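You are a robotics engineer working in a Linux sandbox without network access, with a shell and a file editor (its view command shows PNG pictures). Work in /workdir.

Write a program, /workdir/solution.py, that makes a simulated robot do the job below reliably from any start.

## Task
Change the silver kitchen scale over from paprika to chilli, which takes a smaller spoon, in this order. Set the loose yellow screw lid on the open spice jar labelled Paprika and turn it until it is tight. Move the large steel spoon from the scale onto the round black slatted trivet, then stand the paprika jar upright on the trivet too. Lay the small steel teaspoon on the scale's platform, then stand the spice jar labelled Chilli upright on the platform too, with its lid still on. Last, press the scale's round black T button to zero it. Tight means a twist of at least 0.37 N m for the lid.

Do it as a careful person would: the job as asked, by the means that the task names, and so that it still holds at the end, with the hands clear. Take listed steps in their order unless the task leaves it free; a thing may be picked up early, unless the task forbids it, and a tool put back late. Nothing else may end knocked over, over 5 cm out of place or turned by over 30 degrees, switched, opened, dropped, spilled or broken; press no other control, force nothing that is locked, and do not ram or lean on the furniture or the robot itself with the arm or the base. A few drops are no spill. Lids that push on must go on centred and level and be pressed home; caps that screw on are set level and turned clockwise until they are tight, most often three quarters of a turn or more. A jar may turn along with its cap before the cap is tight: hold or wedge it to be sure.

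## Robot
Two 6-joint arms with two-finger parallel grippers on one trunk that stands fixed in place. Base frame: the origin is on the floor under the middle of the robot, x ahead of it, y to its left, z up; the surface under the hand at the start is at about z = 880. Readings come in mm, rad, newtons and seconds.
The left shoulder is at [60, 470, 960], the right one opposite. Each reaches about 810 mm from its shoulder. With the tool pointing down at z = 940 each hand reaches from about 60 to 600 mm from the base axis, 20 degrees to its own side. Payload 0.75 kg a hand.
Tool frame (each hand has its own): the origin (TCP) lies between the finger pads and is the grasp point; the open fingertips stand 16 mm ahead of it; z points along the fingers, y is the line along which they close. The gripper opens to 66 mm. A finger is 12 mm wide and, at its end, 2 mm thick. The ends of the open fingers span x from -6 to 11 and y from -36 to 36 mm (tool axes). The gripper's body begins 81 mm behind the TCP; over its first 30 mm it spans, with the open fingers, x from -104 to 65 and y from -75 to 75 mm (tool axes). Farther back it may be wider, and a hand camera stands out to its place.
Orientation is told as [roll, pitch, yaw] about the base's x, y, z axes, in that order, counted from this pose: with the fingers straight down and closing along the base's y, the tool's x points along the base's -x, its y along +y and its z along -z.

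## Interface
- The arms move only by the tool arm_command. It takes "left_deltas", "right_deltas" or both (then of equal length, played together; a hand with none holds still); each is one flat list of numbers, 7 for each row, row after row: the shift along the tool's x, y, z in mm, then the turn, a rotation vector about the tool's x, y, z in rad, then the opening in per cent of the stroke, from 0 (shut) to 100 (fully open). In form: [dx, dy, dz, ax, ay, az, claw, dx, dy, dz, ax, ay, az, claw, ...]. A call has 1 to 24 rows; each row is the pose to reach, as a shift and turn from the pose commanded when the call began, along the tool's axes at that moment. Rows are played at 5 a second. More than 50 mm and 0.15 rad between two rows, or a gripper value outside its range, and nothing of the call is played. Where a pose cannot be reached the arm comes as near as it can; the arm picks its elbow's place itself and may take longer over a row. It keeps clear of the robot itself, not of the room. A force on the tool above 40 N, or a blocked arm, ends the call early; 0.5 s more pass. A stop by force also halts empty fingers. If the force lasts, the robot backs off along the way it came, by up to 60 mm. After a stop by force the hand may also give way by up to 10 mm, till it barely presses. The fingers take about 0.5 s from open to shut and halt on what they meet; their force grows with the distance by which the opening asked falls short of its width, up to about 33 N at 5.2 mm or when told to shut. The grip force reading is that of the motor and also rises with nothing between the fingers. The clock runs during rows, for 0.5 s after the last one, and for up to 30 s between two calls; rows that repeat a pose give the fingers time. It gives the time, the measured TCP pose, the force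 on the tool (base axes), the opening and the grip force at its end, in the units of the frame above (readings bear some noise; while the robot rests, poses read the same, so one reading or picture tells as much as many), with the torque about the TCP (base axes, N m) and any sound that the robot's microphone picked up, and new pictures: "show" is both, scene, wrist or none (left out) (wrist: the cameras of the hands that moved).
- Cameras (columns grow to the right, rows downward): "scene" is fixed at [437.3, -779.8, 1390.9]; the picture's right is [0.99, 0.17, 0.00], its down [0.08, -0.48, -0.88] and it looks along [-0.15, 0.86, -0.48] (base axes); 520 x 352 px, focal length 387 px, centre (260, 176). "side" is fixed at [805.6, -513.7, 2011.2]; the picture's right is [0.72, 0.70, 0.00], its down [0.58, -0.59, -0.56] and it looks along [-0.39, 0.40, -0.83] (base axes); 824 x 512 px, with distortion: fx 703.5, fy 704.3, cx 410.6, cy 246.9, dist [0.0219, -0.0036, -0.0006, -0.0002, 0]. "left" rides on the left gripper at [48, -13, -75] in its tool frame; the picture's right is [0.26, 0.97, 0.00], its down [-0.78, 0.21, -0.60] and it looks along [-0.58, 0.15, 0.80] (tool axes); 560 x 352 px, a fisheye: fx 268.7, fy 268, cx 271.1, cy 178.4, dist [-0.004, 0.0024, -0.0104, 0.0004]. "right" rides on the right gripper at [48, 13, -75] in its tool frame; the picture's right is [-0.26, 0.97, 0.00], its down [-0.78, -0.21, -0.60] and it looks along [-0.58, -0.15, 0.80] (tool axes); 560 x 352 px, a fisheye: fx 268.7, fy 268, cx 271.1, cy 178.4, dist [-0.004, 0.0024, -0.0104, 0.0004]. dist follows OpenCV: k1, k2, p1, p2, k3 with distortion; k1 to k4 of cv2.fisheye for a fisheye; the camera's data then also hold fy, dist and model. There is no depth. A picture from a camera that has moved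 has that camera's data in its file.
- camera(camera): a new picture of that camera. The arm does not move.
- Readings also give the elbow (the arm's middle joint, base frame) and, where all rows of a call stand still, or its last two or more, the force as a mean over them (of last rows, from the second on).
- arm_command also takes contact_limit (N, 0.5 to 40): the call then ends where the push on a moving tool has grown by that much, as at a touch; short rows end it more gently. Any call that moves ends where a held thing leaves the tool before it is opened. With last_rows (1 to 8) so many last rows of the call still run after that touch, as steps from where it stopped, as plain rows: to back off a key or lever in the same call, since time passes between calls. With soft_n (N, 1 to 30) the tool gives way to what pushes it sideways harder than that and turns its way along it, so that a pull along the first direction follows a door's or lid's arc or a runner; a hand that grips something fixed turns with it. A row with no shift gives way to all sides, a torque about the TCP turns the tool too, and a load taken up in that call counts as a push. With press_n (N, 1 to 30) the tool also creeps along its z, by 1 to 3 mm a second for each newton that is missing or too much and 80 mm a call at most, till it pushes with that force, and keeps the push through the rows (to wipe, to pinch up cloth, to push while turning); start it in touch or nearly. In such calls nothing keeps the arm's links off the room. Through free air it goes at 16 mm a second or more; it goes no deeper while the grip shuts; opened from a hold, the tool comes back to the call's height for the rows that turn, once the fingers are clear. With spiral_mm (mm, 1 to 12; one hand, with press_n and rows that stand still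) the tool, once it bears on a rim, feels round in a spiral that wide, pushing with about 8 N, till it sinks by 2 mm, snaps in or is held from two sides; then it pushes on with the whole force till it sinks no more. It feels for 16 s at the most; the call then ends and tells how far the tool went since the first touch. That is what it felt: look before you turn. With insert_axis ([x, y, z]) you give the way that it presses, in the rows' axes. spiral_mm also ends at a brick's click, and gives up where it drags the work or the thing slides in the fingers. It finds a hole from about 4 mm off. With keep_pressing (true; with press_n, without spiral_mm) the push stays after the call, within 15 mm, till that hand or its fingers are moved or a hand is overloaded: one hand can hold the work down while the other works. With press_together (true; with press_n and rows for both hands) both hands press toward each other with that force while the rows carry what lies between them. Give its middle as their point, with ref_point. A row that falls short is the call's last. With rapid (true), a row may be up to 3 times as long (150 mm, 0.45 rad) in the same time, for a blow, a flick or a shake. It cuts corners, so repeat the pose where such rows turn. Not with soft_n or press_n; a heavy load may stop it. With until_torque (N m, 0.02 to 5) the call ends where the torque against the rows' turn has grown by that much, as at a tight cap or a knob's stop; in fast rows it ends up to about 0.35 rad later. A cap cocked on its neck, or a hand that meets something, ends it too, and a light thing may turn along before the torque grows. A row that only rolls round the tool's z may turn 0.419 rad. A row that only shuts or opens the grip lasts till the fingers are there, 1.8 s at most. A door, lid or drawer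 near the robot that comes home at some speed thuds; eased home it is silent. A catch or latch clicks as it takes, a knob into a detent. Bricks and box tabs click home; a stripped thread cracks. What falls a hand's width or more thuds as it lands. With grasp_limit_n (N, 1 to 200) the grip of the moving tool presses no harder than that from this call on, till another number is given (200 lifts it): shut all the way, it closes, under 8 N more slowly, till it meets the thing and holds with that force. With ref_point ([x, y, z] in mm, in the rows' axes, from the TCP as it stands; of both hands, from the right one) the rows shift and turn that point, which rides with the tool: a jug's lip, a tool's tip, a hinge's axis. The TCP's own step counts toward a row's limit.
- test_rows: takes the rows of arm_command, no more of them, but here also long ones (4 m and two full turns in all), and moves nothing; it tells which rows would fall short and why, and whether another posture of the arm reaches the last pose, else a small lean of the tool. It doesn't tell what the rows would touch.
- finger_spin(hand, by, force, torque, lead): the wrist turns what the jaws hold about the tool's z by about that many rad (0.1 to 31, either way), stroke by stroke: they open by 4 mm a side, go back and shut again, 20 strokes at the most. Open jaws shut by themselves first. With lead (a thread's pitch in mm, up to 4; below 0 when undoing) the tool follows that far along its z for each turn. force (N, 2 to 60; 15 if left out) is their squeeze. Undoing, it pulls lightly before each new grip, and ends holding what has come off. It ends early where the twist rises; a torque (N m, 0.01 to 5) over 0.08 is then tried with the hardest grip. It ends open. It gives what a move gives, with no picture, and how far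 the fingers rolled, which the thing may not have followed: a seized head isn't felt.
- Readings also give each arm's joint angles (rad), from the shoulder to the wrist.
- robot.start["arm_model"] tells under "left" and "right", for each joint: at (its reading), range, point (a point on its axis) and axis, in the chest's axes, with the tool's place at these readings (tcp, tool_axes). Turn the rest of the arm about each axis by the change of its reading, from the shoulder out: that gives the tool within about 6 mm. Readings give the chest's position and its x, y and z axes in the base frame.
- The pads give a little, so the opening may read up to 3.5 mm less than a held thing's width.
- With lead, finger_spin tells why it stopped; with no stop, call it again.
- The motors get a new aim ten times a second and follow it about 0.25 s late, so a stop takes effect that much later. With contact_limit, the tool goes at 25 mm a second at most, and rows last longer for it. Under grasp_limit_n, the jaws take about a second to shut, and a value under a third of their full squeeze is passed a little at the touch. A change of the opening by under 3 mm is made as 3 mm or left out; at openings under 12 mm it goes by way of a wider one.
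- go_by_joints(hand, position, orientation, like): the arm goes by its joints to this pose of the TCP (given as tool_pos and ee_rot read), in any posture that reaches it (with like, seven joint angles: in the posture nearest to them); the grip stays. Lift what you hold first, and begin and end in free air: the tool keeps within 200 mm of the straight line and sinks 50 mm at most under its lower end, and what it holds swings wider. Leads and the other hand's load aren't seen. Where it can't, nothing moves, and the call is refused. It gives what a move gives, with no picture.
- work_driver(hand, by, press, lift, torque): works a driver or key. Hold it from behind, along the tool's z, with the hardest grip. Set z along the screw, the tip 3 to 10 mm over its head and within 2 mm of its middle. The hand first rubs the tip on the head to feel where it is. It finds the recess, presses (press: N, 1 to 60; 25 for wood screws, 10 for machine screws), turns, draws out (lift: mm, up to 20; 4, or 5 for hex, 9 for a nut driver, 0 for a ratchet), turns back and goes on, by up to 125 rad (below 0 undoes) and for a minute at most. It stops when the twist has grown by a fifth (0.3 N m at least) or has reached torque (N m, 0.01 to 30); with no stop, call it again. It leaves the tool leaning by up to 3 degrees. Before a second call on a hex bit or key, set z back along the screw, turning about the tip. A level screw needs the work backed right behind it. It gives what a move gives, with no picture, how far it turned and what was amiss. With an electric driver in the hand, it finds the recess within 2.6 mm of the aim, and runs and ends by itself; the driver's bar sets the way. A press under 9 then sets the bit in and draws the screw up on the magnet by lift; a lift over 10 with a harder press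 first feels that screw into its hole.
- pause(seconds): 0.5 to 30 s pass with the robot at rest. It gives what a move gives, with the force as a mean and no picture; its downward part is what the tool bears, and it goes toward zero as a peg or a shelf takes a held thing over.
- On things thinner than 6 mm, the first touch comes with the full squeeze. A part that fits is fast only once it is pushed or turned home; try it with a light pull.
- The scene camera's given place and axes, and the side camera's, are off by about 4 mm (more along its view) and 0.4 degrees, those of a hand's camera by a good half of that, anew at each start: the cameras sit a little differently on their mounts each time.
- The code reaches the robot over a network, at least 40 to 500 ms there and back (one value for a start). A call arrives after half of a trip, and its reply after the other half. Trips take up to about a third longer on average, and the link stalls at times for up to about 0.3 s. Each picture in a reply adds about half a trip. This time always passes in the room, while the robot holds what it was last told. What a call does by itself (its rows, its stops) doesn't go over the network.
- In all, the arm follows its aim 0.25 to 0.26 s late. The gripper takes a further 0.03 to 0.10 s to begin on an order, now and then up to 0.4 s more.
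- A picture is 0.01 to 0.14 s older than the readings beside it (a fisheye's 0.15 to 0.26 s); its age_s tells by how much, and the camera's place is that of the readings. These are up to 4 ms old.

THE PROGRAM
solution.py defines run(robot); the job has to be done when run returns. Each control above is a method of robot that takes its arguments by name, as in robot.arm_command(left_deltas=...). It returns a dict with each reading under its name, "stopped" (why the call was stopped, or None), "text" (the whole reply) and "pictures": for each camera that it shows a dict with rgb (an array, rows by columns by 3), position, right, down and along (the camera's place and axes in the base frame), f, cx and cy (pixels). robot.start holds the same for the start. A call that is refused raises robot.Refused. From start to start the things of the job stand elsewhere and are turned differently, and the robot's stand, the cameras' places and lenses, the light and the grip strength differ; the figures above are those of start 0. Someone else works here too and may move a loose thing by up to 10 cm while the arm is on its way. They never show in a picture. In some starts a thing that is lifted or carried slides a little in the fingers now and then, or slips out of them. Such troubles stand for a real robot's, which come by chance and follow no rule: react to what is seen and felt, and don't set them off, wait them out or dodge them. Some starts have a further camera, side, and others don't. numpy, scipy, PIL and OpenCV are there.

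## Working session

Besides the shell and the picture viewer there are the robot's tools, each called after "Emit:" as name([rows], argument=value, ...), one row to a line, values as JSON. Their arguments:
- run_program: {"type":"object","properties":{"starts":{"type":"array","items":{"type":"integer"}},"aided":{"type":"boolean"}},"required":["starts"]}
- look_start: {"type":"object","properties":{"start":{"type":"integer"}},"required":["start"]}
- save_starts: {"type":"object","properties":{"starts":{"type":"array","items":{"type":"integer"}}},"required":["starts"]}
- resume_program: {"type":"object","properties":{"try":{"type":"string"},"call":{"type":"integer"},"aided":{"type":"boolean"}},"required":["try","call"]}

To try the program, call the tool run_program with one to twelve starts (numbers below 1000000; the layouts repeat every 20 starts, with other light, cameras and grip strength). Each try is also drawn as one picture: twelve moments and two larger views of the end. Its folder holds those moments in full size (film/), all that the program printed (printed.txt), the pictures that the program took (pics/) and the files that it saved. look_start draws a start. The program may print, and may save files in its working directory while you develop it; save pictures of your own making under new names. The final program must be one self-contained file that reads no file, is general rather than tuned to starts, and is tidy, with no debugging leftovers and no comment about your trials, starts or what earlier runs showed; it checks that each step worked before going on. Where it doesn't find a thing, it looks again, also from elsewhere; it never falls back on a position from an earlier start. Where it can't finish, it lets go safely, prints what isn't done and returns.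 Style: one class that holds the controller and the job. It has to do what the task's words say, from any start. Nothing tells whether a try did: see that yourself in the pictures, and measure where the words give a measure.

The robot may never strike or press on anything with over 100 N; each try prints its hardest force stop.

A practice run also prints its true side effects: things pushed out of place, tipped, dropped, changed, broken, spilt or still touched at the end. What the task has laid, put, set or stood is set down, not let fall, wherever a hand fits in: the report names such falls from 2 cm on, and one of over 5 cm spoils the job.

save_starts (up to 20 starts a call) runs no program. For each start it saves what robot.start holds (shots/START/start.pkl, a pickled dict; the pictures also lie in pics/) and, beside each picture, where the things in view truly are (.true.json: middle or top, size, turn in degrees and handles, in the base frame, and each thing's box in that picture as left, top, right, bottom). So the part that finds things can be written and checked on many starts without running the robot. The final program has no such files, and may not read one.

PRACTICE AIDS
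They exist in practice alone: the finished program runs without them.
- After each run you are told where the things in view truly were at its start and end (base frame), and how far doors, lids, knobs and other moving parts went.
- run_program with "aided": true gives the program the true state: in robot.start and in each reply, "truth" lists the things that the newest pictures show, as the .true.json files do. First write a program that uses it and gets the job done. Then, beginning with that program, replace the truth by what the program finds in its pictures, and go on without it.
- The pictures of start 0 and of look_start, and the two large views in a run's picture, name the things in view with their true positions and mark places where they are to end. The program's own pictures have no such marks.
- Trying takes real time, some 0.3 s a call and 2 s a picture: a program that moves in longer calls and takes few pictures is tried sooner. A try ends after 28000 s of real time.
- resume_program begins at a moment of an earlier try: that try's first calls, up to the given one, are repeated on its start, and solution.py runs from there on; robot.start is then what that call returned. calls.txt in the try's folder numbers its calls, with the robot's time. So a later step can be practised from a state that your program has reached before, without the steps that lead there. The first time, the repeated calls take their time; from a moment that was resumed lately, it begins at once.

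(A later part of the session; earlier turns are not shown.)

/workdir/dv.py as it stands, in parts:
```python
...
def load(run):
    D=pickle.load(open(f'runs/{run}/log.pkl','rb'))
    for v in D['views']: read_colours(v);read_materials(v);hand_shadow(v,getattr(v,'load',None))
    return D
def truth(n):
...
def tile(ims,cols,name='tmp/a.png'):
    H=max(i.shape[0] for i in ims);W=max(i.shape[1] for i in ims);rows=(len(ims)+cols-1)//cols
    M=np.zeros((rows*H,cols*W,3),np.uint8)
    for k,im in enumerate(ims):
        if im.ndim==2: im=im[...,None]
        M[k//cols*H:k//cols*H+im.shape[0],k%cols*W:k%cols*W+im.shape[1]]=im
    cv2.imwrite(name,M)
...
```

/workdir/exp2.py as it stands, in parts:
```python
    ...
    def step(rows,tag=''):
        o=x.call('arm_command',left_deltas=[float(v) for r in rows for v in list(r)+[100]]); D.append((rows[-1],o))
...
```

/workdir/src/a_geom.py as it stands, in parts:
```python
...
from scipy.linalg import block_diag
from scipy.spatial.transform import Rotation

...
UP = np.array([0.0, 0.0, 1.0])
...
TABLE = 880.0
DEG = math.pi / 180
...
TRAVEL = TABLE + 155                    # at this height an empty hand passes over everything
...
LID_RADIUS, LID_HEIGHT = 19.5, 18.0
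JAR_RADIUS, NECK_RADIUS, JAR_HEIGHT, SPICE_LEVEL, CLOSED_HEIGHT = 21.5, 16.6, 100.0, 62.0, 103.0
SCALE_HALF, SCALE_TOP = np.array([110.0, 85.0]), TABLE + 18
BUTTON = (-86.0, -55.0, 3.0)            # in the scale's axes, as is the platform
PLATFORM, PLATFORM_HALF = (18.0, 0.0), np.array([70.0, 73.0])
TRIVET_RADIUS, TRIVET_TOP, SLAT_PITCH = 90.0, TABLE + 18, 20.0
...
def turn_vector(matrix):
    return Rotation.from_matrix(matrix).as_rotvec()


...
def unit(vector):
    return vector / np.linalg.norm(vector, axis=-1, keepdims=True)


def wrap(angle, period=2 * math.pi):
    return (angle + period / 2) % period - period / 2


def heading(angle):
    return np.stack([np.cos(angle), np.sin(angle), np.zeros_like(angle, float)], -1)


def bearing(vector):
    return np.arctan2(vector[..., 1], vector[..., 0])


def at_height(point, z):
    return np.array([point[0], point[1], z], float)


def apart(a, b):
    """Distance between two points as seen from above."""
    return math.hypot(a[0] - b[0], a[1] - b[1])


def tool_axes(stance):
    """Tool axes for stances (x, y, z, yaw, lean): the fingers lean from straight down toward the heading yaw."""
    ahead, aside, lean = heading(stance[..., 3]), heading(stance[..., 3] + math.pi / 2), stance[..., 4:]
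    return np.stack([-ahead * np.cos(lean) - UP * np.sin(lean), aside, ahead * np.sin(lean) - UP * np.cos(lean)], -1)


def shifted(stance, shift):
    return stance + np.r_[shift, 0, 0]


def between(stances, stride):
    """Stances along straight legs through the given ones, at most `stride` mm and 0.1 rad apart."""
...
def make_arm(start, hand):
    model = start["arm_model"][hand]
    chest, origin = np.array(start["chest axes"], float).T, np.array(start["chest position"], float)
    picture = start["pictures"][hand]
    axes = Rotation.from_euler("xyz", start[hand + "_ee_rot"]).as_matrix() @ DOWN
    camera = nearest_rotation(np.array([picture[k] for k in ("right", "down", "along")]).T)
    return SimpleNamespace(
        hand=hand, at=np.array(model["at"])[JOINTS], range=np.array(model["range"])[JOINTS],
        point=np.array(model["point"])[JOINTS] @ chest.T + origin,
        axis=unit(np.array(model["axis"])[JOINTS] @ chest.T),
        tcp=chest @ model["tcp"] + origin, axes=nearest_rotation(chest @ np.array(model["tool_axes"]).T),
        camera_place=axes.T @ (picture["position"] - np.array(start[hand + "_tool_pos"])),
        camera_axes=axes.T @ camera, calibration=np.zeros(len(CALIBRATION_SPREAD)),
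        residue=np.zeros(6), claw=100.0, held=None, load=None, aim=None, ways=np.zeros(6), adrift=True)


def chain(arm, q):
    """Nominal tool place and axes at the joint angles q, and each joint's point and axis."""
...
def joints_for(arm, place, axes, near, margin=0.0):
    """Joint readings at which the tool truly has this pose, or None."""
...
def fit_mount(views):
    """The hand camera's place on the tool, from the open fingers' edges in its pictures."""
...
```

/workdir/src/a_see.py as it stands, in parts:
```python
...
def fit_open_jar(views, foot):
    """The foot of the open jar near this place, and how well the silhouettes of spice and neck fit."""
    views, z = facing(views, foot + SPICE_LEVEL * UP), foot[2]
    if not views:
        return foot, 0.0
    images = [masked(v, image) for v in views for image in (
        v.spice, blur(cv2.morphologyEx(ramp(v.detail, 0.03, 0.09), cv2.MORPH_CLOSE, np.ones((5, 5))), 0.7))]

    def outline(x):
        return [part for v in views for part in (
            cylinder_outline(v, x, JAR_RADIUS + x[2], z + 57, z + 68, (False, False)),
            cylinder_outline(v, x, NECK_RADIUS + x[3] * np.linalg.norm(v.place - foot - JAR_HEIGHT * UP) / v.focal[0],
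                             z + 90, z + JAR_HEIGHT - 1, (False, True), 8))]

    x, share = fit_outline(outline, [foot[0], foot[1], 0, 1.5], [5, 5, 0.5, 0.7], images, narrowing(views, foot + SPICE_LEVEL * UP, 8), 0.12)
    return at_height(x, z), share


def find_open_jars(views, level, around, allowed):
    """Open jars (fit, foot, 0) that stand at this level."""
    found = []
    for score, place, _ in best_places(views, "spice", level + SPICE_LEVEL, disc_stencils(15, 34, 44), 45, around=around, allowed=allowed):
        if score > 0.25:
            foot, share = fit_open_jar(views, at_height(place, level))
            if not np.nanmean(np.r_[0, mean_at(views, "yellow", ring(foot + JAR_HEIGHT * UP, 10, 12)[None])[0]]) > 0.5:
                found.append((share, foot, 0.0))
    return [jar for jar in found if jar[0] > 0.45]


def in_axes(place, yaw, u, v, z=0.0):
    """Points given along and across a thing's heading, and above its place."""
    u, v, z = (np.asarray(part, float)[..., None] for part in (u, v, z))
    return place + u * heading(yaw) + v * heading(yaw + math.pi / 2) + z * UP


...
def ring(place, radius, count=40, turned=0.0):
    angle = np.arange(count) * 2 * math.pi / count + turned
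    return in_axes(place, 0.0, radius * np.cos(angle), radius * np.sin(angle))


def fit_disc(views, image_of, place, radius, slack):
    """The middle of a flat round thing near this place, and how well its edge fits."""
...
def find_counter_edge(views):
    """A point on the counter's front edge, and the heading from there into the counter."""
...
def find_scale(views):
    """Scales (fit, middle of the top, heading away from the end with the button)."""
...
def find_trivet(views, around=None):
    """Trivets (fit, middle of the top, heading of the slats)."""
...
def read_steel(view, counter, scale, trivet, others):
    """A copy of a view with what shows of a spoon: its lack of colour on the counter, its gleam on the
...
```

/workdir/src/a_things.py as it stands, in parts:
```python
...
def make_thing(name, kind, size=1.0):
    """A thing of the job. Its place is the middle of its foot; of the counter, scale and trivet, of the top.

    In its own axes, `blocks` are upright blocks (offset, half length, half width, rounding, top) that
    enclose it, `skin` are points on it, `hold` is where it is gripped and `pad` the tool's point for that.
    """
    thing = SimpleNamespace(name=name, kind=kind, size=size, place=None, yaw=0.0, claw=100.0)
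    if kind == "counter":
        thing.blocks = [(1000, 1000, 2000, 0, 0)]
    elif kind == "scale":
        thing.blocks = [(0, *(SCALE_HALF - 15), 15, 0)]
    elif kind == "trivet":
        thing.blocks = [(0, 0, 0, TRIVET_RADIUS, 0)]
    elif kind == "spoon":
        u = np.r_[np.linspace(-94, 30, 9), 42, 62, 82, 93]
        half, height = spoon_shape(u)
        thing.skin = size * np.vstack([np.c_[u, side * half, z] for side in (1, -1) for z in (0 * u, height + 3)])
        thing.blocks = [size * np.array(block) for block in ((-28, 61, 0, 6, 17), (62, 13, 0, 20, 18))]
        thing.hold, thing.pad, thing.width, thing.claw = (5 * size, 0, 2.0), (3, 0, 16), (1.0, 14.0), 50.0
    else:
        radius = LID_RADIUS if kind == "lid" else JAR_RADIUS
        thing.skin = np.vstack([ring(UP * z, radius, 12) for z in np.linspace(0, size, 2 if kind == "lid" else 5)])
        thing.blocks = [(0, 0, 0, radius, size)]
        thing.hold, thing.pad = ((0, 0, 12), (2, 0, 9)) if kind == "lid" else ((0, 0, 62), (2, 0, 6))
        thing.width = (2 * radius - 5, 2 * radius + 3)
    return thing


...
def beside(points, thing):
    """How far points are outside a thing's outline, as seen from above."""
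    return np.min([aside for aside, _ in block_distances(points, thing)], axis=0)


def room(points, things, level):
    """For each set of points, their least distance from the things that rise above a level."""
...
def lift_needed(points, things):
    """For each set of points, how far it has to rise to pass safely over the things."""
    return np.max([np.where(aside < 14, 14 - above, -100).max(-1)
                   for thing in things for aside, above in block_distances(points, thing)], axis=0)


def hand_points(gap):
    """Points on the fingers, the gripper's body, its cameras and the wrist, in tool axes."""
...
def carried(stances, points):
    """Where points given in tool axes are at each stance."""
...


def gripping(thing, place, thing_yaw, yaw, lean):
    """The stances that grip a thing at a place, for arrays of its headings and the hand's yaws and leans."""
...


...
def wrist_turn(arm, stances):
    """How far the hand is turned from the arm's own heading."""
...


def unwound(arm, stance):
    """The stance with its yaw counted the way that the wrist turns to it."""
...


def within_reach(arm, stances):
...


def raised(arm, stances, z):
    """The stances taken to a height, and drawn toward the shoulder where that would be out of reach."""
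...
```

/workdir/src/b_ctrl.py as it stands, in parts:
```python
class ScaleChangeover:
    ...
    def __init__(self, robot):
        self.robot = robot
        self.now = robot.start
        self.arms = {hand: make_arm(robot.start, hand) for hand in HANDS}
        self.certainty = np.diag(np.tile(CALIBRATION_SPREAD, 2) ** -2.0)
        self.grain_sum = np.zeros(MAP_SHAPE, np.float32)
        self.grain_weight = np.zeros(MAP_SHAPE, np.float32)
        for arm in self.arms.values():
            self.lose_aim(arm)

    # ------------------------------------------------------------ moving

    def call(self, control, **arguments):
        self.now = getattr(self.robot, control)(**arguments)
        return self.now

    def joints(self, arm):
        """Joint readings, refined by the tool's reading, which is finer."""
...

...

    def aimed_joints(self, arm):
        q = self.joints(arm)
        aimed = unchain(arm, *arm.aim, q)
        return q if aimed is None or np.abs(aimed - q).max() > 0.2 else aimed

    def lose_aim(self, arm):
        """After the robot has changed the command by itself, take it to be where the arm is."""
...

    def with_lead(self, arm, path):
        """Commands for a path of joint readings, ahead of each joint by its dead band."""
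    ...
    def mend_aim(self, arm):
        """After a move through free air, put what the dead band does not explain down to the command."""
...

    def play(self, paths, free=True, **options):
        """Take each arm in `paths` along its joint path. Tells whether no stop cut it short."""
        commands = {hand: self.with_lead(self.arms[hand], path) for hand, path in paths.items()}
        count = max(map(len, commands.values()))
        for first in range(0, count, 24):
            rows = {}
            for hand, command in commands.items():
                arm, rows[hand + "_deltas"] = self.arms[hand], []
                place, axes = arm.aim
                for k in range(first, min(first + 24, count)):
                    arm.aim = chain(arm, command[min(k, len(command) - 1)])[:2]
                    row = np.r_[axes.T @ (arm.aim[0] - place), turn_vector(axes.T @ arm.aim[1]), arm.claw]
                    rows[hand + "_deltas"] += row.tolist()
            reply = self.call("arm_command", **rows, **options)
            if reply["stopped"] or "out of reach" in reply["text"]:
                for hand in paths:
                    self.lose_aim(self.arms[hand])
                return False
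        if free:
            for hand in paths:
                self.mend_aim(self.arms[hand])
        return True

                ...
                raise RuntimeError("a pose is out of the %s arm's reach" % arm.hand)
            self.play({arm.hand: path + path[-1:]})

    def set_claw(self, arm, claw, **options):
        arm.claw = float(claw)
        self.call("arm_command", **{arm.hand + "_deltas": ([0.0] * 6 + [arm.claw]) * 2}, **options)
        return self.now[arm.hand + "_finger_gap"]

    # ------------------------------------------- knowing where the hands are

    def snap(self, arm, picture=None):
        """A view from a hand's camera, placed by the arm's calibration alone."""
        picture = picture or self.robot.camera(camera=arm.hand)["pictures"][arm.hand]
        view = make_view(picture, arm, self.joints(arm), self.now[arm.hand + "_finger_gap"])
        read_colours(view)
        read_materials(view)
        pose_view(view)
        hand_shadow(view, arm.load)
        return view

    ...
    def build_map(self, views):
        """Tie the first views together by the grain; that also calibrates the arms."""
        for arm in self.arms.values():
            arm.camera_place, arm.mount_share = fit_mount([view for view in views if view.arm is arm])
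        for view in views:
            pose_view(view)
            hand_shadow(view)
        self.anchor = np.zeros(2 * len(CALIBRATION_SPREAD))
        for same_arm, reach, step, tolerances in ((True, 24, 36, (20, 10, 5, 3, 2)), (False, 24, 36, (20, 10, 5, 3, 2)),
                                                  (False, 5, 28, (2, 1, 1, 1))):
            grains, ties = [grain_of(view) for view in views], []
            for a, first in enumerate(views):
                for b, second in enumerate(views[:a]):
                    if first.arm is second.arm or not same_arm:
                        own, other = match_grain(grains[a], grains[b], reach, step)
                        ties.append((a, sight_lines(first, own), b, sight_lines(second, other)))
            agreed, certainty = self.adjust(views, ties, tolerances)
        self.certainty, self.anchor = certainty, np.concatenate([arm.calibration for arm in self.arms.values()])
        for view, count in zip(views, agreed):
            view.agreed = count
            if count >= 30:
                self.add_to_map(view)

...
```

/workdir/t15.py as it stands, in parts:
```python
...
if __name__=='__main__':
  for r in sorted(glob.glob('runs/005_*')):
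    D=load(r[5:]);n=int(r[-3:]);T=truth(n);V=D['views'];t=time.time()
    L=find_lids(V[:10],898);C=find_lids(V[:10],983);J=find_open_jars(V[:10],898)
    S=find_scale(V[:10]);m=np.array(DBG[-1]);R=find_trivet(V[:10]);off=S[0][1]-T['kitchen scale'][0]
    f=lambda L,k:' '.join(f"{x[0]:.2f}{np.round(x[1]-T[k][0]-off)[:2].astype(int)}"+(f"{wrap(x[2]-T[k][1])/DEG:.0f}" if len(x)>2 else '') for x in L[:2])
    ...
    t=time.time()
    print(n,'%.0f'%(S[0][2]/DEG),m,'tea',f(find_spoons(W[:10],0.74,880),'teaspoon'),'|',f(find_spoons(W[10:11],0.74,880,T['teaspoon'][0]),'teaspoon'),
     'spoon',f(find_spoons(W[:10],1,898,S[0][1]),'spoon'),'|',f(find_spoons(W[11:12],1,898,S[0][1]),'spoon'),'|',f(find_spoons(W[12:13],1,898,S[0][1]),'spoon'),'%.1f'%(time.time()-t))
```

```bash
cd /workdir; python3 - <<'E'
p='src/b_ctrl.py';s=open(p).read()
a=s.index('    def play(');b=s.index('    # ------------------------------------------- knowing')
s=s[:a]+'''    def joint_path(self, arm, stances, stride):
        """Joint readings, row by row, along straight legs through some stances."""
        q, path = self.joints(arm), []
        for stance in between([self.stance(arm)] + [unwound(arm, stance) for stance in stances], stride):
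            goal = joints_for(arm, stance[:3], tool_axes(stance), q)
            if goal is None or np.abs(goal - q).max() > 0.7:
                raise RuntimeError("a pose is out of the %s arm's reach" % arm.hand)
            (here, before), (there, after) = chain(arm, q)[:2], chain(arm, goal)[:2]
            count = math.ceil(max(np.linalg.norm(there - here) / 36, np.linalg.norm(turn_vector(before.T @ after)) / 0.12, 1))
            path, q = path + list(np.linspace(q, goal, count + 1)[1:]), goal
        return path

    def go(self, arm, *stances, stride=30.0, free=True):
        """Take the tool through some stances; `free` says that it touches nothing on the way."""
        path = self.joint_path(arm, stances, stride)
        commands = self.with_lead(arm, path + path[-1:])
        arm.parked = False
        for first in range(0, len(commands), 24):
            rows, (place, axes) = [], arm.aim
            for command in commands[first:first + 24]:
                arm.aim = chain(arm, command)[:2]
                rows += np.r_[axes.T @ (arm.aim[0] - place), turn_vector(axes.T @ arm.aim[1]), arm.claw].tolist()
            reply = self.call("arm_command", **{arm.hand + "_deltas": rows})
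            if reply["stopped"] or "out of reach" in reply["text"]:
                self.lose_aim(arm)
                raise RuntimeError("the %s arm stopped short: %s" % (arm.hand, reply["stopped"] or "out of reach"))
        if free:
            self.mend_aim(arm)

    def settle(self, arm, stance, within=1.0, tries=4):
        """Bring the tool to a stance through free air and trim it there."""
        for _ in range(tries):
            place, axes = self.pose(arm)
            twist = turn_vector(tool_axes(stance) @ axes.T)
            if max(np.linalg.norm(stance[:3] - place), 100 * np.linalg.norm(twist)) < within:
                break
            self.go(arm, stance, stride=15.0)

    def travel(self, arm, stance):
        """Take an empty hand over everything to a stance, with the other hand out of the way."""
        for other in self.arms.values():
            if other is not arm:
                self.park(other)
        here = self.stance(arm)
        self.go(arm, raised(arm, here, max(here[2], TRAVEL)), raised(arm, stance, max(stance[2], TRAVEL)), stance)

    def park(self, arm):
        if not arm.parked and not arm.steadying:
            here, side = self.stance(arm), 1 if arm.hand == "left" else -1
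            self.go(arm, raised(arm, here, max(here[2], TRAVEL)), np.array([280, 360 * side, TABLE + 220, -0.3 * side, 0]))
            arm.parked = True

    def set_claw(self, arm, claw):
        if claw != arm.claw:
            arm.claw = claw
            self.call("arm_command", **{arm.hand + "_deltas": ([0.0] * 6 + [claw]) * 3})

    def gap(self, arm):
        return self.now[arm.hand + "_finger_gap"]

    def touch_down(self, arm, stance, lag=3.5):
        """Lower the tool toward a stance until it is held up; gives how far above the stance that was."""
        for height in np.arange(5.0, -15.0, -2.5):
            self.go(arm, shifted(stance, height * UP), free=False)
            reached = self.stance(arm)[2] - stance[2]
            if reached - height > lag:
                break
        return reached

'''+s[b:]
s=s.replace('''    def aimed_joints(self, arm):''','''    def stance(self, arm):
        place, axes = self.pose(arm)
        yaw = bearing(axes[:, 1]) - math.pi / 2
        return unwound(arm, np.r_[place, yaw, math.atan2(axes[:, 2] @ heading(yaw), -axes[2, 2])])

    def aimed_joints(self, arm):''')
s=s.replace('''        for arm in self.arms.values():
            self.lose_aim(arm)

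    # ---''','''        for arm in self.arms.values():
            self.lose_aim(arm)
        self.things = [make_thing(*made) for made in (
            ("counter", "counter"), ("scale", "scale"), ("trivet", "trivet"), ("lid", "lid", LID_HEIGHT),
            ("chilli jar", "jar", CLOSED_HEIGHT), ("paprika jar", "open jar", JAR_HEIGHT),
            ("large spoon", "spoon"), ("teaspoon", "spoon", TEASPOON))]
        self.counter, self.scale, self.trivet, self.lid, self.chilli, self.paprika, self.spoon, self.teaspoon = self.things

    # ---''',1)
s=s.replace('self.now[arm.hand + "_finger_gap"])\n        read_colours','self.gap(arm))\n        read_colours')
s=s.replace("arm.camera_place, arm.mount_share = fit_mount([view for view in views if view.arm is arm])","arm.camera_place = fit_mount([view for view in views if view.arm is arm])[0]")
open(p,'w').write(s)
p='src/a_geom.py';s=open(p).read()
s=s.replace("ways=np.zeros(6), adrift=True)","ways=np.zeros(6), adrift=True,\n        parked=False, steadying=False)")
s=s.replace('''SCALE_HALF, SCALE_TOP''','''SEATED_HEIGHT = 106.5                   # with the lid set on but not yet screwed down
TEASPOON = 0.74                         # its size, as a share of the large spoon's
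SCALE_HALF, SCALE_TOP''',1)
open(p,'w').write(s)
E
cat > src/c_world.py <<'E'

    # ------------------------------------------- knowing where the things are

    def others(self, *things):
        """The things whose places are known, but for these and those in a hand."""
        left_out = [*things, *(arm.held for arm in self.arms.values())]
        return [thing for thing in self.things if thing.place is not None and not any(thing is out for out in left_out)]

    def level_at(self, places):
        """The height of the surface at some places; not a number off the counter."""
        level = np.where(beside(places, self.counter) < 0, TABLE, np.nan)
        for base in (self.scale, self.trivet):
            level = np.where(beside(places, base) < 0, base.place[2], level)
        return level

    def sightings(self, thing, views, around):
        """Where some views show what could be this thing: (fit, place, heading)."""
        if thing.kind == "scale":
            return find_scale(views)
        if thing.kind == "trivet":
            return find_trivet(views, around)
        loose = self.others(thing, self.counter, self.scale, self.trivet)
        if thing.kind == "spoon":
            views = [read_steel(view, self.counter, self.scale, self.trivet, loose) for view in views]
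        finder = {"spoon": find_spoons, "open jar": find_open_jars}.get(thing.kind, find_lids)
        found = []
        for level in (TABLE, SCALE_TOP):
            found += finder(views, level, thing.size, around, lambda grid: self.level_at(grid) == level)
        return [seen for seen in found if all(apart(seen[1], other.place) > 15 for other in loose)]

    def locate(self, thing, views, anywhere=False):
        """Take a thing's place from some views, and tell whether they show it."""
        found = self.sightings(thing, views, None if anywhere or thing.place is None else thing.place)
        if found:
            _, thing.place, thing.yaw = max(found, key=lambda seen: seen[0])
            thing.lost = False
        return bool(found)

    def confirm(self, thing, views, slack=10.0):
        """Refine a thing's place from some views; it is a setback if it is not there."""
        place, yaw = thing.place, thing.yaw
        if not self.locate(thing, views):
            thing.lost = True
            raise RuntimeError("the %s is not where it was" % thing.name)
        if apart(place, thing.place) > slack or thing.kind == "spoon" and abs(wrap(thing.yaw - yaw)) > 0.2:
            raise RuntimeError("the %s has moved" % thing.name)

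    def overview(self, see):
        """Views of the whole work area, taken one by one with `see`."""
        for hand, side in (("right", -1), ("left", 1)):
            for x, y, z, yaw, lean in ((250, 280, 240, 0, -5), (255, 120, 210, -10, 0), (430, 230, 220, -150, 0), (340, 330, 240, -70, 10)):
                self.travel(self.arms[hand], np.array([x, side * y, TABLE + z, side * yaw * DEG, lean * DEG]))
                yield see(self.arms[hand])

    def view_of(self, place, turned=0.0):
        """A view of a place and what is round it, by the nearer hand, turned so far from its arm's heading."""
        arm = self.arms["left" if place[1] > 0 else "right"]
        yaw = bearing(place - arm.point[1]) + turned
        stance = np.r_[place - 60 * heading(yaw), yaw, 0]
        outward = stance[:3] - arm.point[1]
        stance[:2] += unit(outward[:2]) * max(200 - np.linalg.norm(outward[:2]), 0)
        self.travel(arm, raised(arm, stance, TABLE + 205))
        return self.look(arm)

    def find(self, thing):
        """Look for a thing from several sides of its last place, then all over the work area."""
        views = []
        for turned in (0.0, 1.2, -1.2) * (thing.place is not None):
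            views.append(self.view_of(thing.place, turned))
            if self.locate(thing, views):
                return
        if not self.locate(thing, views + list(self.overview(self.look)), anywhere=True):
            thing.lost = True
            raise RuntimeError("the %s is nowhere to be seen" % thing.name)

    def survey(self):
        """Map the counter and find everything on it."""
        views = [self.snap(arm, self.robot.start["pictures"][arm.hand]) for arm in self.arms.values()]
        views += self.overview(self.snap)
        self.build_map(views)
        self.counter.place, self.counter.yaw = find_counter_edge(views)
        for thing in self.things[1:]:
            if not self.locate(thing, views):
                self.find(thing)

    # ------------------------------------------------------------ planning

    def rate(self, arm, thing, poses, ignoring=()):
        """For each pose (x, y, z, heading) of a thing and each way to grip it, the best stance and its ease."""
        headings = poses[:, 3, None, None]
        if thing.kind == "spoon":
            yaw, lean = headings + np.repeat([0, math.pi], 5)[:, None], np.tile([0, 15, -15, 30, -30], 2)
        else:
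            yaw, lean = np.arange(24) * 15 * DEG, np.array([0, 15, 30])
        stances = gripping(thing, poses[:, None, None, :3], headings, yaw, lean[:, None] * DEG)
        usable = within_reach(arm, stances) & within_reach(arm, shifted(stances, 35 * UP))
        near, hand, things = stances[usable], hand_points(0.66 * thing.claw), self.others(thing, *ignoring)
        halfway = (near + raised(arm, near, TRAVEL)) / 2
        clear = np.minimum(*(room(carried(step, hand), things, poses[0, 2]) for step in (near, halfway)))
        ease = np.full(usable.shape, -np.inf)
        ease[usable] = np.where(clear > 3, -150 / np.clip(clear, 3, 30) - 14 * abs(near[:, 4]) - 1.5 * wrist_turn(arm, near) ** 2, -np.inf)
        best = ease.argmax(2)[..., None]
        return np.take_along_axis(stances, best[..., None], 2)[:, :, 0], np.take_along_axis(ease, best, 2)[..., 0]

    def elbow_room(self, thing, poses):
        """For each pose of a thing, how far it would be from the others and from the counter's edge."""
        skin = in_axes(poses[:, None, :3], poses[:, 3:], *thing.skin.T)
        return np.minimum(room(skin, self.others(thing), poses[0, 2]), -beside(skin, self.counter).max(1))

    def free_poses(self, thing, middle, span):
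        """Poses on the bare counter, within `span` of a point, with room for a thing."""
        steps = np.arange(-span, span + 1, 20.0)
        headings = np.arange(24) * 15 * DEG if thing.kind == "spoon" else [0.0]
        poses = np.array([(middle[0] + dx, middle[1] + dy, TABLE, yaw) for dx in steps for dy in steps for yaw in headings])
        poses = poses[poses[:, 0] < self.counter.place[0] + 270]
        return poses[self.elbow_room(thing, poses) > 14]

    def plan_leg(self, thing, goals, ignoring=()):
        """The next leg of a thing's way to one of its goals, straight there or to where a hand can take it on.

        Gives the arm, its stances to pick and to put, and the thing's pose there.
        """
        here, legs = np.array([[*thing.place, thing.yaw]]), []
        picks = [self.rate(arm, thing, here) for arm in self.arms.values()]
        puts = [self.rate(arm, thing, goals, ignoring) for arm in self.arms.values()]

        def consider(poses, ratings, onward):
            for arm, (pick, pick_ease), (put, put_ease) in zip(self.arms.values(), picks, ratings):
                ease = pick_ease + put_ease + onward[:, None]
                k, grip = np.unravel_index(ease.argmax(), ease.shape)
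                legs.append((ease[k, grip], arm, pick[0, grip], put[k, grip], poses[k]))

        consider(goals, puts, -0.3 * np.arange(len(goals)))
        if max(leg[0] for leg in legs) < -45:
            stops = self.free_poses(thing, (self.counter.place[0] + 140, 0), 140)
            ratings = [self.rate(arm, thing, stops) for arm in self.arms.values()]
            onward = np.max([(ease + put[1].max(0)).max(1) for (_, ease), put in zip(ratings, puts)], axis=0)
            way = sum(np.linalg.norm(stops[:, :2] - end[0, :2], axis=1) for end in (here, goals))
            consider(stops, ratings, onward - 150 / np.minimum(self.elbow_room(thing, stops), 40) - 0.02 * way - 10)
        ease, *leg = max(legs, key=lambda leg: leg[0])
        if not np.isfinite(ease):
            thing.lost = True
            raise RuntimeError("no hand has room to move the %s" % thing.name)
        return leg

    def plan_carry(self, arm, goal):
        """Stances that take the held thing to just above a goal, as low as is safe, round what stands high."""
        start, goal = self.stance(arm), unwound(arm, goal)
        points, things, routes = np.vstack([hand_points(self.gap(arm)), arm.load]), self.others(), []
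        start[2] = goal[2] = TABLE - carried(start, arm.load)[:, 2].min() + start[2]
        ys = np.arange(min(start[1], goal[1]) - 100, max(start[1], goal[1]) + 101, 40)
        for via in [[]] + [[np.array([self.counter.place[0] + x, y, start[2], yaw, start[4]])] for x in range(40, 300, 40)
                           for y in ys for yaw in (start[3], goal[3], (start[3] + goal[3]) / 2)]:
            stances = np.vstack([start, between([start, *via, goal], 15.0)])
            lift = maximum_filter1d(lift_needed(carried(stances, points), things), 5, mode="nearest")
            stances[:, 2] += lift
            if within_reach(arm, stances).all():
                routes.append((15 * len(stances) + 4 * lift.max() + 6 * lift.mean(), stances))
                if not via and lift.max() < 35:
                    break
        if not routes:
            raise RuntimeError("there is no way to carry the %s" % arm.held.name)
        return min(routes, key=lambda route: route[0])[1]

    # ------------------------------------------------------ picking and putting

    def check_hold(self, arm):
        if not arm.held.width[0] < self.gap(arm) < arm.held.width[1]:
            raise RuntimeError("the %s is not in the hand" % arm.held.name)

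    def pick(self, arm, thing, stance):
        """Grip a thing much as planned, with a last look at it from close by."""
        self.set_claw(arm, thing.claw)
        twist = stance[3] - thing.yaw
        self.travel(arm, raised(arm, stance, TRAVEL))
        self.confirm(thing, [self.look(arm)])
        if thing.kind != "jar":
            self.go(arm, shifted(gripping(thing, thing.place, thing.yaw, thing.yaw + twist, stance[4]), 35 * UP))
            self.confirm(thing, [self.look(arm)], 6.0)
        stance = gripping(thing, thing.place, thing.yaw, thing.yaw + twist, stance[4])
        self.settle(arm, shifted(stance, (65 if thing.kind == "jar" else 20) * UP), 2.0)
        self.settle(arm, stance)
        self.set_claw(arm, 0.0)
        place, axes = self.pose(arm)
        arm.held, arm.load = thing, (in_axes(thing.place, thing.yaw, *thing.skin.T) - place) @ axes
        self.check_hold(arm)

    def carry(self, arm, goal):
        self.go(arm, *self.plan_carry(arm, goal), stride=16.0)
        self.check_hold(arm)

    def let_go(self, arm):
        """Ease off, open the fingers and lift the hand clear."""
        self.go(arm, self.stance(arm), free=False)
        self.set_claw(arm, arm.held.claw)
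        arm.held = arm.load = None
        here = self.stance(arm)
        self.go(arm, shifted(here, 35 * UP), raised(arm, here, max(TRAVEL, here[2] + 35)), stride=20.0)

    def put(self, arm, stance, pose):
        thing = arm.held
        self.carry(arm, stance)
        self.settle(arm, shifted(stance, 14 * UP), 2.0)
        self.look(arm)
        self.touch_down(arm, stance)
        thing.place, thing.yaw = pose[:3], pose[3]
        self.let_go(arm)
        if not self.locate(thing, [self.look(arm)]):
            self.find(thing)

    def bring(self, thing, goals, arrived):
        """Move a thing, leg by leg, to one of the poses that goals() gives, until arrived() says so."""
        for _ in range(4):
            if thing.lost:
                self.find(thing)
            if arrived():
                return
            arm, pick, put, pose = self.plan_leg(thing, goals())
            self.pick(arm, thing, pick)
            self.put(arm, put, pose)
        raise RuntimeError("the %s does not get to its place" % thing.name)

    def recover(self):
        """After a setback: set down whatever is still held, and lift the hands clear."""
        for arm in self.arms.values():
            thing = arm.held
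            if thing is not None:
                if thing.width[0] < self.gap(arm) < thing.width[1]:
                    self.set_aside(arm)
                else:
                    thing.place, thing.lost = at_height(self.pose(arm)[0], TABLE), True
                    self.let_go(arm)
            if arm.steadying:
                self.stop_steadying(arm)

    def set_aside(self, arm):
        """Put the held thing on the nearest free spot of the counter."""
        thing, here = arm.held, self.stance(arm)
        poses = self.free_poses(thing, here, 200)
        stances, ease = self.rate(arm, thing, poses)
        ease[abs(stances[..., 4] - here[4]) > 7 * DEG] = -np.inf
        if thing.kind == "spoon":
            ease[abs(wrap(stances[..., 3] - poses[:, 3:] - arm.twist)) > 1] = -np.inf
        ease -= 0.1 * np.linalg.norm(poses[:, :2] - here[:2], axis=1)[:, None]
        k, grip = np.unravel_index(ease.argmax(), ease.shape)
        self.put(arm, stances[k, grip], poses[k])
E
python3 - <<'E'
p='/workdir/src/c_world.py';s=open(p).read()
s=s.replace("        twist = stance[3] - thing.yaw\n","        arm.twist = twist = stance[3] - thing.yaw\n")
open(p,'w').write(s)
p='/workdir/src/a_geom.py';s=open(p).read()
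s=s.replace("from scipy.spatial","from scipy.ndimage import maximum_filter1d\nfrom scipy.spatial").replace("parked=False,","twist=0.0, parked=False,")
open(p,'w').write(s)
p='/workdir/src/a_things.py';s=open(p).read()
s=s.replace("yaw=0.0, claw=100.0)","yaw=0.0, claw=100.0, lost=False)")
open(p,'w').write(s)
p='/workdir/src/a_see.py';s=open(p).read()
s=s.replace("def find_open_jars(views, level, around, allowed):\n    \"\"\"Open jars (fit, foot, 0) that stand at this level.\"\"\"","def find_open_jars(views, level, height, around, allowed):\n    \"\"\"Open jars (fit, foot, 0) of this height that stand at this level.\"\"\"").replace("ring(foot + JAR_HEIGHT * UP, 10, 12)","ring(foot + height * UP, 10, 12)")
open(p,'w').write(s)
E
cat > src/d_job.py <<'E'

    # ------------------------------------------------------------- the job

    def set_lid(self):
        """Set the lid on the open jar where that stands, and start it on its thread."""
        lid, jar = self.lid, self.paprika
        for thing in (jar, lid):
            if thing.lost:
                self.find(thing)
        while True:
            seat = np.array([[*(jar.place + (SEATED_HEIGHT - LID_HEIGHT) * UP), 0.0]])
            arm, pick, put, pose = self.plan_leg(lid, seat, [jar])
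            self.pick(arm, lid, pick)
            if pose[2] > TABLE:
                break
            self.put(arm, put, pose)
        views = []
        sides = [raised(arm, shifted(put, in_axes(0, put[3], 15, side)), put[2] + 32) for side in (60, -60)]
        sides.sort(key=lambda side: apart(side, pick))
        self.carry(arm, sides[0])
        for side in sides:
            self.go(arm, side)
            self.check_hold(arm)
            views.append(self.look(arm))
        self.confirm(jar, views, 30.0)
        put = gripping(lid, at_height(jar.place, pose[2]), 0.0, put[3], put[4])
        self.settle(arm, shifted(put, 22 * UP))
        self.look(arm)
        self.settle(arm, shifted(put, 16 * UP), 0.7)
        self.go(arm, shifted(put, 10 * UP), free=False)
        proud = self.touch_down(arm, put)
        note('proud', proud)
        if proud > 4:
            raise RuntimeError("the lid does not go onto the neck")
        self.things.remove(lid)
        vars(jar).update(vars(make_thing(jar.name, "jar", SEATED_HEIGHT)), place=jar.place)
        self.let_go(arm)
        self.confirm(jar, [self.look(arm)])

    def steadying_stances(self, place):
        """The right hand's stances to close on a jar from the side, from just short of it; and the room they have."""
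        options = []
        for turned in (10, 0, 20, -10):
            yaw = self.counter.yaw + turned * DEG
            stances = np.array([np.r_[place + 38 * UP + ahead * heading(yaw), yaw, 85 * DEG] for ahead in (-58, -28, 2)])
            clear = room(carried(stances, hand_points(66)), self.others(self.paprika), TABLE).min()
            if within_reach(self.arms["right"], stances).all():
                options.append((min(clear, 25), stances))
        return max(options, key=lambda option: option[0], default=(-1.0, None))

    def screwing_room(self, place):
        """How much room both hands have to tighten the lid with the jar at this place."""
        turner = np.array([np.r_[place + (CLOSED_HEIGHT + 3) * UP, yaw, 0] for yaw in np.arange(12) * 30 * DEG])
        if not within_reach(self.arms["left"], raised(self.arms["left"], turner, TRAVEL)).any() or apart(place, self.arms["left"].point[1]) > 535:
            return -1.0
        return min(self.steadying_stances(place)[0], room(carried(turner, hand_points(66)), self.others(self.paprika), TABLE).min(),
                   self.elbow_room(self.paprika, np.array([[*place, 0]]))[0])

    def stop_steadying(self, arm):
        self.set_claw(arm, 100.0)
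        here = self.stance(arm)
        back = shifted(here, -60 * heading(here[3]))
        self.go(arm, back, raised(arm, back, TRAVEL + 40), stride=20.0)
        arm.steadying = False
        self.park(arm)

    def tighten_lid(self):
        """Stand the jar at the counter's edge, where the right hand can hold it from the side, and screw the lid tight."""
        jar, turner, holder = self.paprika, self.arms["left"], self.arms["right"]

        def spots():
            places = in_axes(self.counter.place, self.counter.yaw, 46, np.arange(-60.0, 200.0, 10))
            return np.array([[*max(places, key=lambda place: min(self.screwing_room(place), 22) - 0.03 * abs(place[1] - 80)), 0]])

        self.bring(jar, spots, lambda: 32 < -beside(jar.place, self.counter) < 54 and jar.place[2] == TABLE and self.screwing_room(jar.place) > 5)
        stances = self.steadying_stances(jar.place)[1]
        self.travel(holder, np.r_[stances[0][:2], TRAVEL, stances[0][3], 40 * DEG])
        self.confirm(jar, [self.look(holder)])
        stances = self.steadying_stances(jar.place)[1]
        self.go(holder, raised(holder, stances[0], TRAVEL))
        holder.steadying = True
        self.settle(holder, stances[0])
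        self.snap(holder); state(self, holder, 'pre')
        self.go(holder, stances[-1], stride=10.0)
        self.settle(holder, stances[-1])
        self.snap(holder); state(self, holder, 'at')
        self.set_claw(holder, 0.0)
        self.snap(holder); state(self, holder, 'shut')
        outward = bearing(jar.place - turner.point[1])
        self.travel(turner, np.r_[jar.place[:2], TRAVEL, outward + 0.5, 0])
        self.confirm(jar, [self.look(turner)])
        lid = jar.place + (jar.size - LID_HEIGHT) * UP
        done = False
        for stroke in range(4):
            yaw = outward + 120 * DEG
            self.go(turner, raised(turner, gripping(self.lid, lid, 0.0, yaw, 0.0), TRAVEL))
            self.settle(turner, gripping(self.lid, lid, 0.0, yaw, 0.0))
            self.set_claw(turner, 0.0); state(self, turner, 'grip')
            for k in range(1, 17):
                self.go(turner, gripping(self.lid, lid - 3 * UP, 0.0, yaw - k * 15 * DEG, 0.0), free=False)
                lag = np.degrees(self.stance(turner)[3] - yaw) + k * 15
                note(stroke, k, 'lag %.1f' % lag, self.stance(turner)[:3] - lid, self.now['left_moment'], self.now['left_ft_force'], self.now['right_moment'], np.degrees(self.stance(holder)[3:]), self.gap(turner), extra(self)[2:])
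                if abs(self.now['left_moment'][2]) > 0.6:
                    done = True
                    break
            self.snap(holder)
            self.go(turner, self.stance(turner), free=False)
            self.set_claw(turner, 100.0)
            self.go(turner, raised(turner, self.stance(turner), TRAVEL))
            if done:
                break
        vars(jar).update(vars(make_thing(jar.name, "jar", CLOSED_HEIGHT)), place=jar.place)
        self.park(turner)
        self.stop_steadying(holder)

    def rests_on(self, thing, middle, yaw, half):
        offset = thing.place - middle
        return abs(offset[2]) < 1 and abs(offset @ heading(yaw)) < half and abs(offset @ heading(yaw + math.pi / 2)) < half

    def roomy(self, thing, poses, middle):
        """Those of some poses that leave a thing room, the nearest to a middle first."""
        poses = np.array(poses)
        poses = poses[self.elbow_room(thing, poses) > min(13, self.elbow_room(thing, poses).max() - 1)]
        return poses[np.argsort(np.linalg.norm(poses[:, :2] - middle[:2], axis=1), kind="stable")][:8]

    def move_to_trivet(self, thing):
        """A spoon goes across the slats, a jar over a gap between two of them."""
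        trivet = self.trivet
        self.find(trivet)

        def goals():
            if thing.kind == "spoon":
                spots = [(u, 5 * end, end * math.pi / 2) for u in (-20, 20) for end in (1, -1)]
            else:
                spots = [(u, v, 0) for u in range(-45, 46, 5) for v in np.array([-1.5, -0.5, 0.5, 1.5]) * SLAT_PITCH]
            return self.roomy(thing, [[*in_axes(trivet.place, trivet.yaw, u, v), trivet.yaw + yaw] for u, v, yaw in spots], trivet.place)

        self.bring(thing, goals, lambda: self.rests_on(thing, trivet.place, trivet.yaw, 48))

    def move_to_platform(self, thing):
        scale = self.scale

        def middle():
            return in_axes(scale.place, scale.yaw, *PLATFORM)

        def goals():
            if thing.kind == "spoon":
                spots = [(u, 0, end * math.pi / 2) for u in (-20, 20) for end in (1, -1)]
            else:
                spots = [(u, v, 0) for u in range(-40, 41, 5) for v in range(-40, 41, 10)]
            return self.roomy(thing, [[*in_axes(middle(), scale.yaw, u, v), scale.yaw + yaw] for u, v, yaw in spots], middle())

        self.bring(thing, goals, lambda: self.rests_on(thing, middle(), scale.yaw, 45))

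    def press_button(self):
        arm, scale = self.arms["left"], self.scale
        button = in_axes(scale.place, scale.yaw, *BUTTON)
        stances = np.array([np.r_[button + 16 * UP + 3 * heading(yaw), yaw, 0] for yaw in np.arange(24) * 15 * DEG])
        ease = np.minimum(room(carried(stances, hand_points(0)), self.others(), SCALE_TOP), 30) - 2 * wrist_turn(arm, stances) ** 2
        stance = stances[np.where(within_reach(arm, stances), ease, -np.inf).argmax()]
        self.travel(arm, raised(arm, stance, TRAVEL))
        view = self.look(arm)
        self.go(arm, shifted(stance, 50 * UP))
        view = self.look(arm)
        place, share = fit_disc([view], lambda view: -view.light, button, 7.5, 5)
        note('button', place - button, share)
        stance = shifted(stance, place - button)
        self.set_claw(arm, 0.0)
        self.settle(arm, shifted(stance, 10 * UP))
        note('press', self.touch_down(arm, stance, 6.0), extra(self))
        self.go(arm, shifted(stance, 60 * UP))
        self.set_claw(arm, 100.0)
        self.look(arm)
        self.view_of(button)

    def attempt(self, step, tries=5):
        """Do a step, recovering from setbacks; tells whether it got done."""
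        for _ in range(tries):
            try:
                self.recover()
                step()
                return True
            except (RuntimeError, self.robot.Refused) as setback:
                print("setback:", setback)
                note("SETBACK", setback)
        return False

    def do_job(self):
        steps = [("find the things", self.survey), ("set the lid on the paprika jar", self.set_lid),
                 ("tighten the lid", self.tighten_lid),
                 ("move the large spoon to the trivet", lambda: self.move_to_trivet(self.spoon)),
                 ("stand the paprika jar on the trivet", lambda: self.move_to_trivet(self.paprika)),
                 ("lay the teaspoon on the scale", lambda: self.move_to_platform(self.teaspoon)),
                 ("stand the chilli jar on the scale", lambda: self.move_to_platform(self.chilli)),
                 ("zero the scale", self.press_button)]
        while steps and self.attempt(steps[0][1]):
            note('DONE', steps[0][0], self.now['clock'])
            steps.pop(0)
        self.attempt(lambda: [self.park(arm) for arm in self.arms.values()], 2)
        print("not done: " + "; ".join(name for name, _ in steps) if steps else "the job is done")
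E
cat > src/z_dev.py <<'E'


import pickle, time, traceback, copy, builtins
NOTES=[]
def note(*a): NOTES.append(' '.join(map(str,a)))
np.set_printoptions(precision=1, suppress=True, linewidth=190)
def deg(st): return np.r_[st[:3],np.degrees(st[3:])]
class Dev(ScaleChangeover):
    def __init__(s, robot):
        s.log = []; s.views = []; s.tag = ''; s.n = 0
        super().__init__(robot)
    def call(s, control, **k):
        o = super().call(control, **k); s.n += 1
        s.log.append((control, k, {a: b for a, b in o.items() if a not in ('pictures', 'truth')},
                      {h: (s.stance(a), a.held and a.held.name) for h, a in s.arms.items()}))
        x = [l for l in extra(s) if 'joints allow' not in l]
        if x: note('  !! call', s.n, 't', o['clock'], x)
        return o
    def snap(s, arm, picture=None):
        v = super().snap(arm, picture); s.n += picture is None
        v.truth = s.now.get('truth'); v.load = arm.load; v.ncall = s.n; v.things = copy.deepcopy(s.things); v.held = arm.held and arm.held.name
        import inspect
        v.tag = '/'.join([f.function for f in inspect.stack(0)[1:5] if f.function not in ('look','snap')][:2]); v.index = len(s.views)
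        s.views.append(v); return v
    def look(s, arm, picture=None):
        v = super().look(arm, picture)
        note('  look', v.index, arm.hand, v.tag, 'call', s.n, 't', s.now['clock'], 'n', v.agreed, v.residue[:3])
        return v
    def sightings(s, thing, views, around):
        f = super().sightings(thing, views, around)
        note('    see', thing.name, [v.index for v in views][-3:], ['%.2f %s %.0f' % (a, b, np.degrees(c)) for a, b, c in sorted(f, key=lambda x: -x[0])[:3]])
        return f
    def plan_leg(s, thing, goals, ignoring=()):
        t = time.process_time(); r = super().plan_leg(thing, goals, ignoring)
        note('LEG', thing.name, r[0].hand, deg(r[1]), '->', deg(r[2]), '%.1fs' % (time.process_time() - t)); return r
    def plan_carry(s, arm, goal):
        t = time.process_time(); r = super().plan_carry(arm, goal)
        note('  carry', len(r), 'gap', s.gap(arm), 'z', r[0, 2].round(), r[:, 2].max().round(), 'mid', deg(r[len(r) // 2]), '%.1fs' % (time.process_time() - t)); return r
    def touch_down(s, arm, stance, *a):
        r = super().touch_down(arm, stance, *a); note('  touch %.1f' % r, s.stance(arm)[:2] - stance[:2], s.now[arm.hand + '_ft_force'], 'gap', s.gap(arm)); return r
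    def save(s):
        V = [SimpleNamespace(**{k: x for k, x in vars(v).items() if k == 'rgb' or not (isinstance(x, np.ndarray) and x.shape[:2] == v.rgb.shape[:2])}) for v in s.views]
        open('notes.txt','w').write('\n'.join(NOTES)+'\n')
        pickle.dump(dict(start=s.robot.start, log=s.log, views=V, arms=s.arms, things=s.things), open('log.pkl', 'wb'))
def run(robot):
    s = Dev(robot)
    try:
        experiment(s)
    except Exception:
        print(traceback.format_exc())
    finally:
        s.save()
def extra(s):
    keys=[k for k in s.now if k!='text']
    return [l for l in s.now['text'].split('\n') if not any(l.startswith(k+':') for k in keys if k!='stopped' and ('left_' in k or 'right_' in k or 'chest' in k or k=='clock'))]
def state(s,a,what=''):
    p,R=s.pose(a);h=a.hand;o=s.now
    note('#%d'%s.n,what,h,deg(s.stance(a)),'roll %.1f'%np.degrees(R[2,1]),'q',np.degrees(s.joints(a)),'lead',np.degrees(s.aimed_joints(a)-s.joints(a)),'gap',o[h+'_finger_gap'],o[h+'_finger_force'],'F',o[h+'_ft_force'],'M',o[h+'_moment'])
E
cat > full.py <<'E'
def experiment(s):
    s.do_job()
E
./build.sh full.py
cat > t20.py <<'E'
from dv import *
import lib
class R: pass
for run in sorted(glob.glob('runs/005_*')):
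    D=load(run[5:]);n=int(run.split('start')[1]);T=truth(n)
    r=R();r.start=D['start'];s=Dev(r);s.arms=D['arms']
    for a in s.arms.values(): a.held=None
    V=D['views'][:10]
    for i,v in enumerate(V): v.index=i
    t=time.process_time()
    s.counter.place,s.counter.yaw=find_counter_edge(V)
    NOTES.clear()
    for th in s.things[1:]: s.locate(th,V)
    out=[]
    for th,k in zip(s.things[1:],('kitchen scale','trivet','lid','chilli','paprika','spoon','teaspoon')):
        out.append('%s %s'%(k[:4],'NONE' if th.place is None else (th.place-T[k][0])[:2].round().astype(int)))
    print(n,s.counter.place[0],round(np.degrees(s.counter.yaw)),*out,'%.1fs'%(time.process_time()-t))
    print('    ',[[x[:4] for x in eval(l[l.index("] [")+2:])] for l in NOTES])
E
python3 t20.py
```

```text
101 198.0 1 kitc [-5  1] triv [-1  1] lid [-4  0] chil [-5 -3] papr [-5  1] spoo [-3  1] teas [-6 -5] 8.2s
     [['0.88'], ['1.00'], ['0.89', '0.86'], ['0.72'], ['0.73', '0.72'], ['0.50', '0.32', '0.28'], ['0.61', '0.49', '0.28']]
102 200.0 -1 kitc [ 1 -6] triv [-3 -2] lid [ 0 -4] chil [-2 -2] papr [ 0 -5] spoo [  1 -10] teas [ 3 -1] 7.7s
     [['0.94'], ['1.00'], ['0.91', '0.89', '0.89'], ['0.90'], ['0.64', '0.63'], ['0.55', '0.35', '0.32'], ['0.57', '0.52', '0.26']]
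103 202.0 0 kitc [-1  3] triv [2 7] lid [0 4] chil [1 5] papr [-1  4] spoo [1 3] teas [-2  4] 7.7s
     [['0.93'], ['1.00'], ['0.97', '0.97', '0.91'], ['0.93', '0.77'], ['0.61', '0.59'], ['0.52', '0.40', '0.39'], ['0.65', '0.60', '0.54']]
104 200.0 0 kitc [ 0 -4] triv [-3  0] lid [-1 -3] chil [-1 -2] papr [-1 -4] spoo [ 1 -4] teas [1 2] 8.2s
     [['0.94'], ['1.00'], ['0.91', '0.91', '0.89'], ['0.92'], ['0.74', '0.71'], ['0.47', '0.28', '0.27'], ['0.61', '0.61', '0.55']]
105 198.0 0 kitc [-5  1] triv [-1  3] lid [-4  1] chil [-2  2] papr [-5  1] spoo [-7  3] teas [-3  3] 7.8s
     [['0.94'], ['0.90'], ['0.80', '0.79', '0.76'], ['0.96'], ['0.76'], ['0.53', '0.37', '0.36'], ['0.70', '0.67', '0.58']]
106 200.0 1 kitc [-4  3] triv [1 3] lid [-3  2] chil [-1  3] papr [-3  3] spoo [-7  1] teas [-4 -1] 7.7s
     [['0.89'], ['0.85'], ['0.92', '0.83'], ['0.89', '0.89', '0.87'], ['0.78', '0.78', '0.77'], ['0.53', '0.43', '0.39'], ['0.71', '0.69', '0.54']]
107 204.0 0 kitc [1 1] triv [4 1] lid [2 0] chil [2 2] papr [1 2] spoo [4 2] teas [1 5] 7.7s
     [['0.81'], ['1.00'], ['0.78', '0.78', '0.77'], ['0.84'], ['0.73', '0.72'], ['0.48', '0.39', '0.32'], ['0.62', '0.62', '0.52']]
108 202.0 0 kitc [ 1 -1] triv [3 0] lid [ 1 -2] chil [ 2 -1] papr [ 1 -2] spoo [-3 -2] teas [ 0 -4] 7.5s
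     [['0.89'], ['0.94'], ['0.77', '0.75', '0.75'], ['0.83', '0.82'], ['0.68', '0.66'], ['0.52', '0.45', '0.43'], ['0.71', '0.70', '0.62']]
110 248.0 1 kitc [-5  4] triv [3 7] lid [-2  3] chil [0 5] papr [-5  4] spoo [-6  3] teas [-7  8] 7.6s
     [['0.77'], ['0.89'], ['0.91'], ['0.87'], ['0.65'], ['0.60', '0.43', '0.37'], ['0.51', '0.51']]
111 246.0 0 kitc [-5 -1] triv [-5  1] lid [-5  0] chil [-5  0] papr [-5  0] spoo [-5 -1] teas [-3  3] 7.8s
     [['0.91'], ['1.00'], ['0.89', '0.81', '0.73'], ['0.85'], ['0.73', '0.62'], ['0.56', '0.39', '0.36'], ['0.59', '0.59', '0.26']]
112 208.0 -1 kitc [ 9 -6] triv [ 5 -5] lid [ 8 -5] chil [ 7 -5] papr [ 8 -6] spoo [11 -8] teas [ 8 -4] 8.0s
     [['0.90'], ['1.00'], ['0.93', '0.93'], ['0.99', '0.99', '0.99'], ['0.78', '0.78', '0.57'], ['0.41', '0.37', '0.36'], ['0.71', '0.61', '0.61']]
116 202.0 0 kitc [ 0 -1] triv [0 1] lid [0 0] chil [0 0] papr [ 0 -1] spoo [ 0 -2] teas [ 1 -5] 7.8s
     [['0.91'], ['0.88'], ['0.95', '0.95', '0.89'], ['1.00'], ['0.63', '0.60'], ['0.46', '0.34', '0.29'], ['0.52', '0.44']]
```

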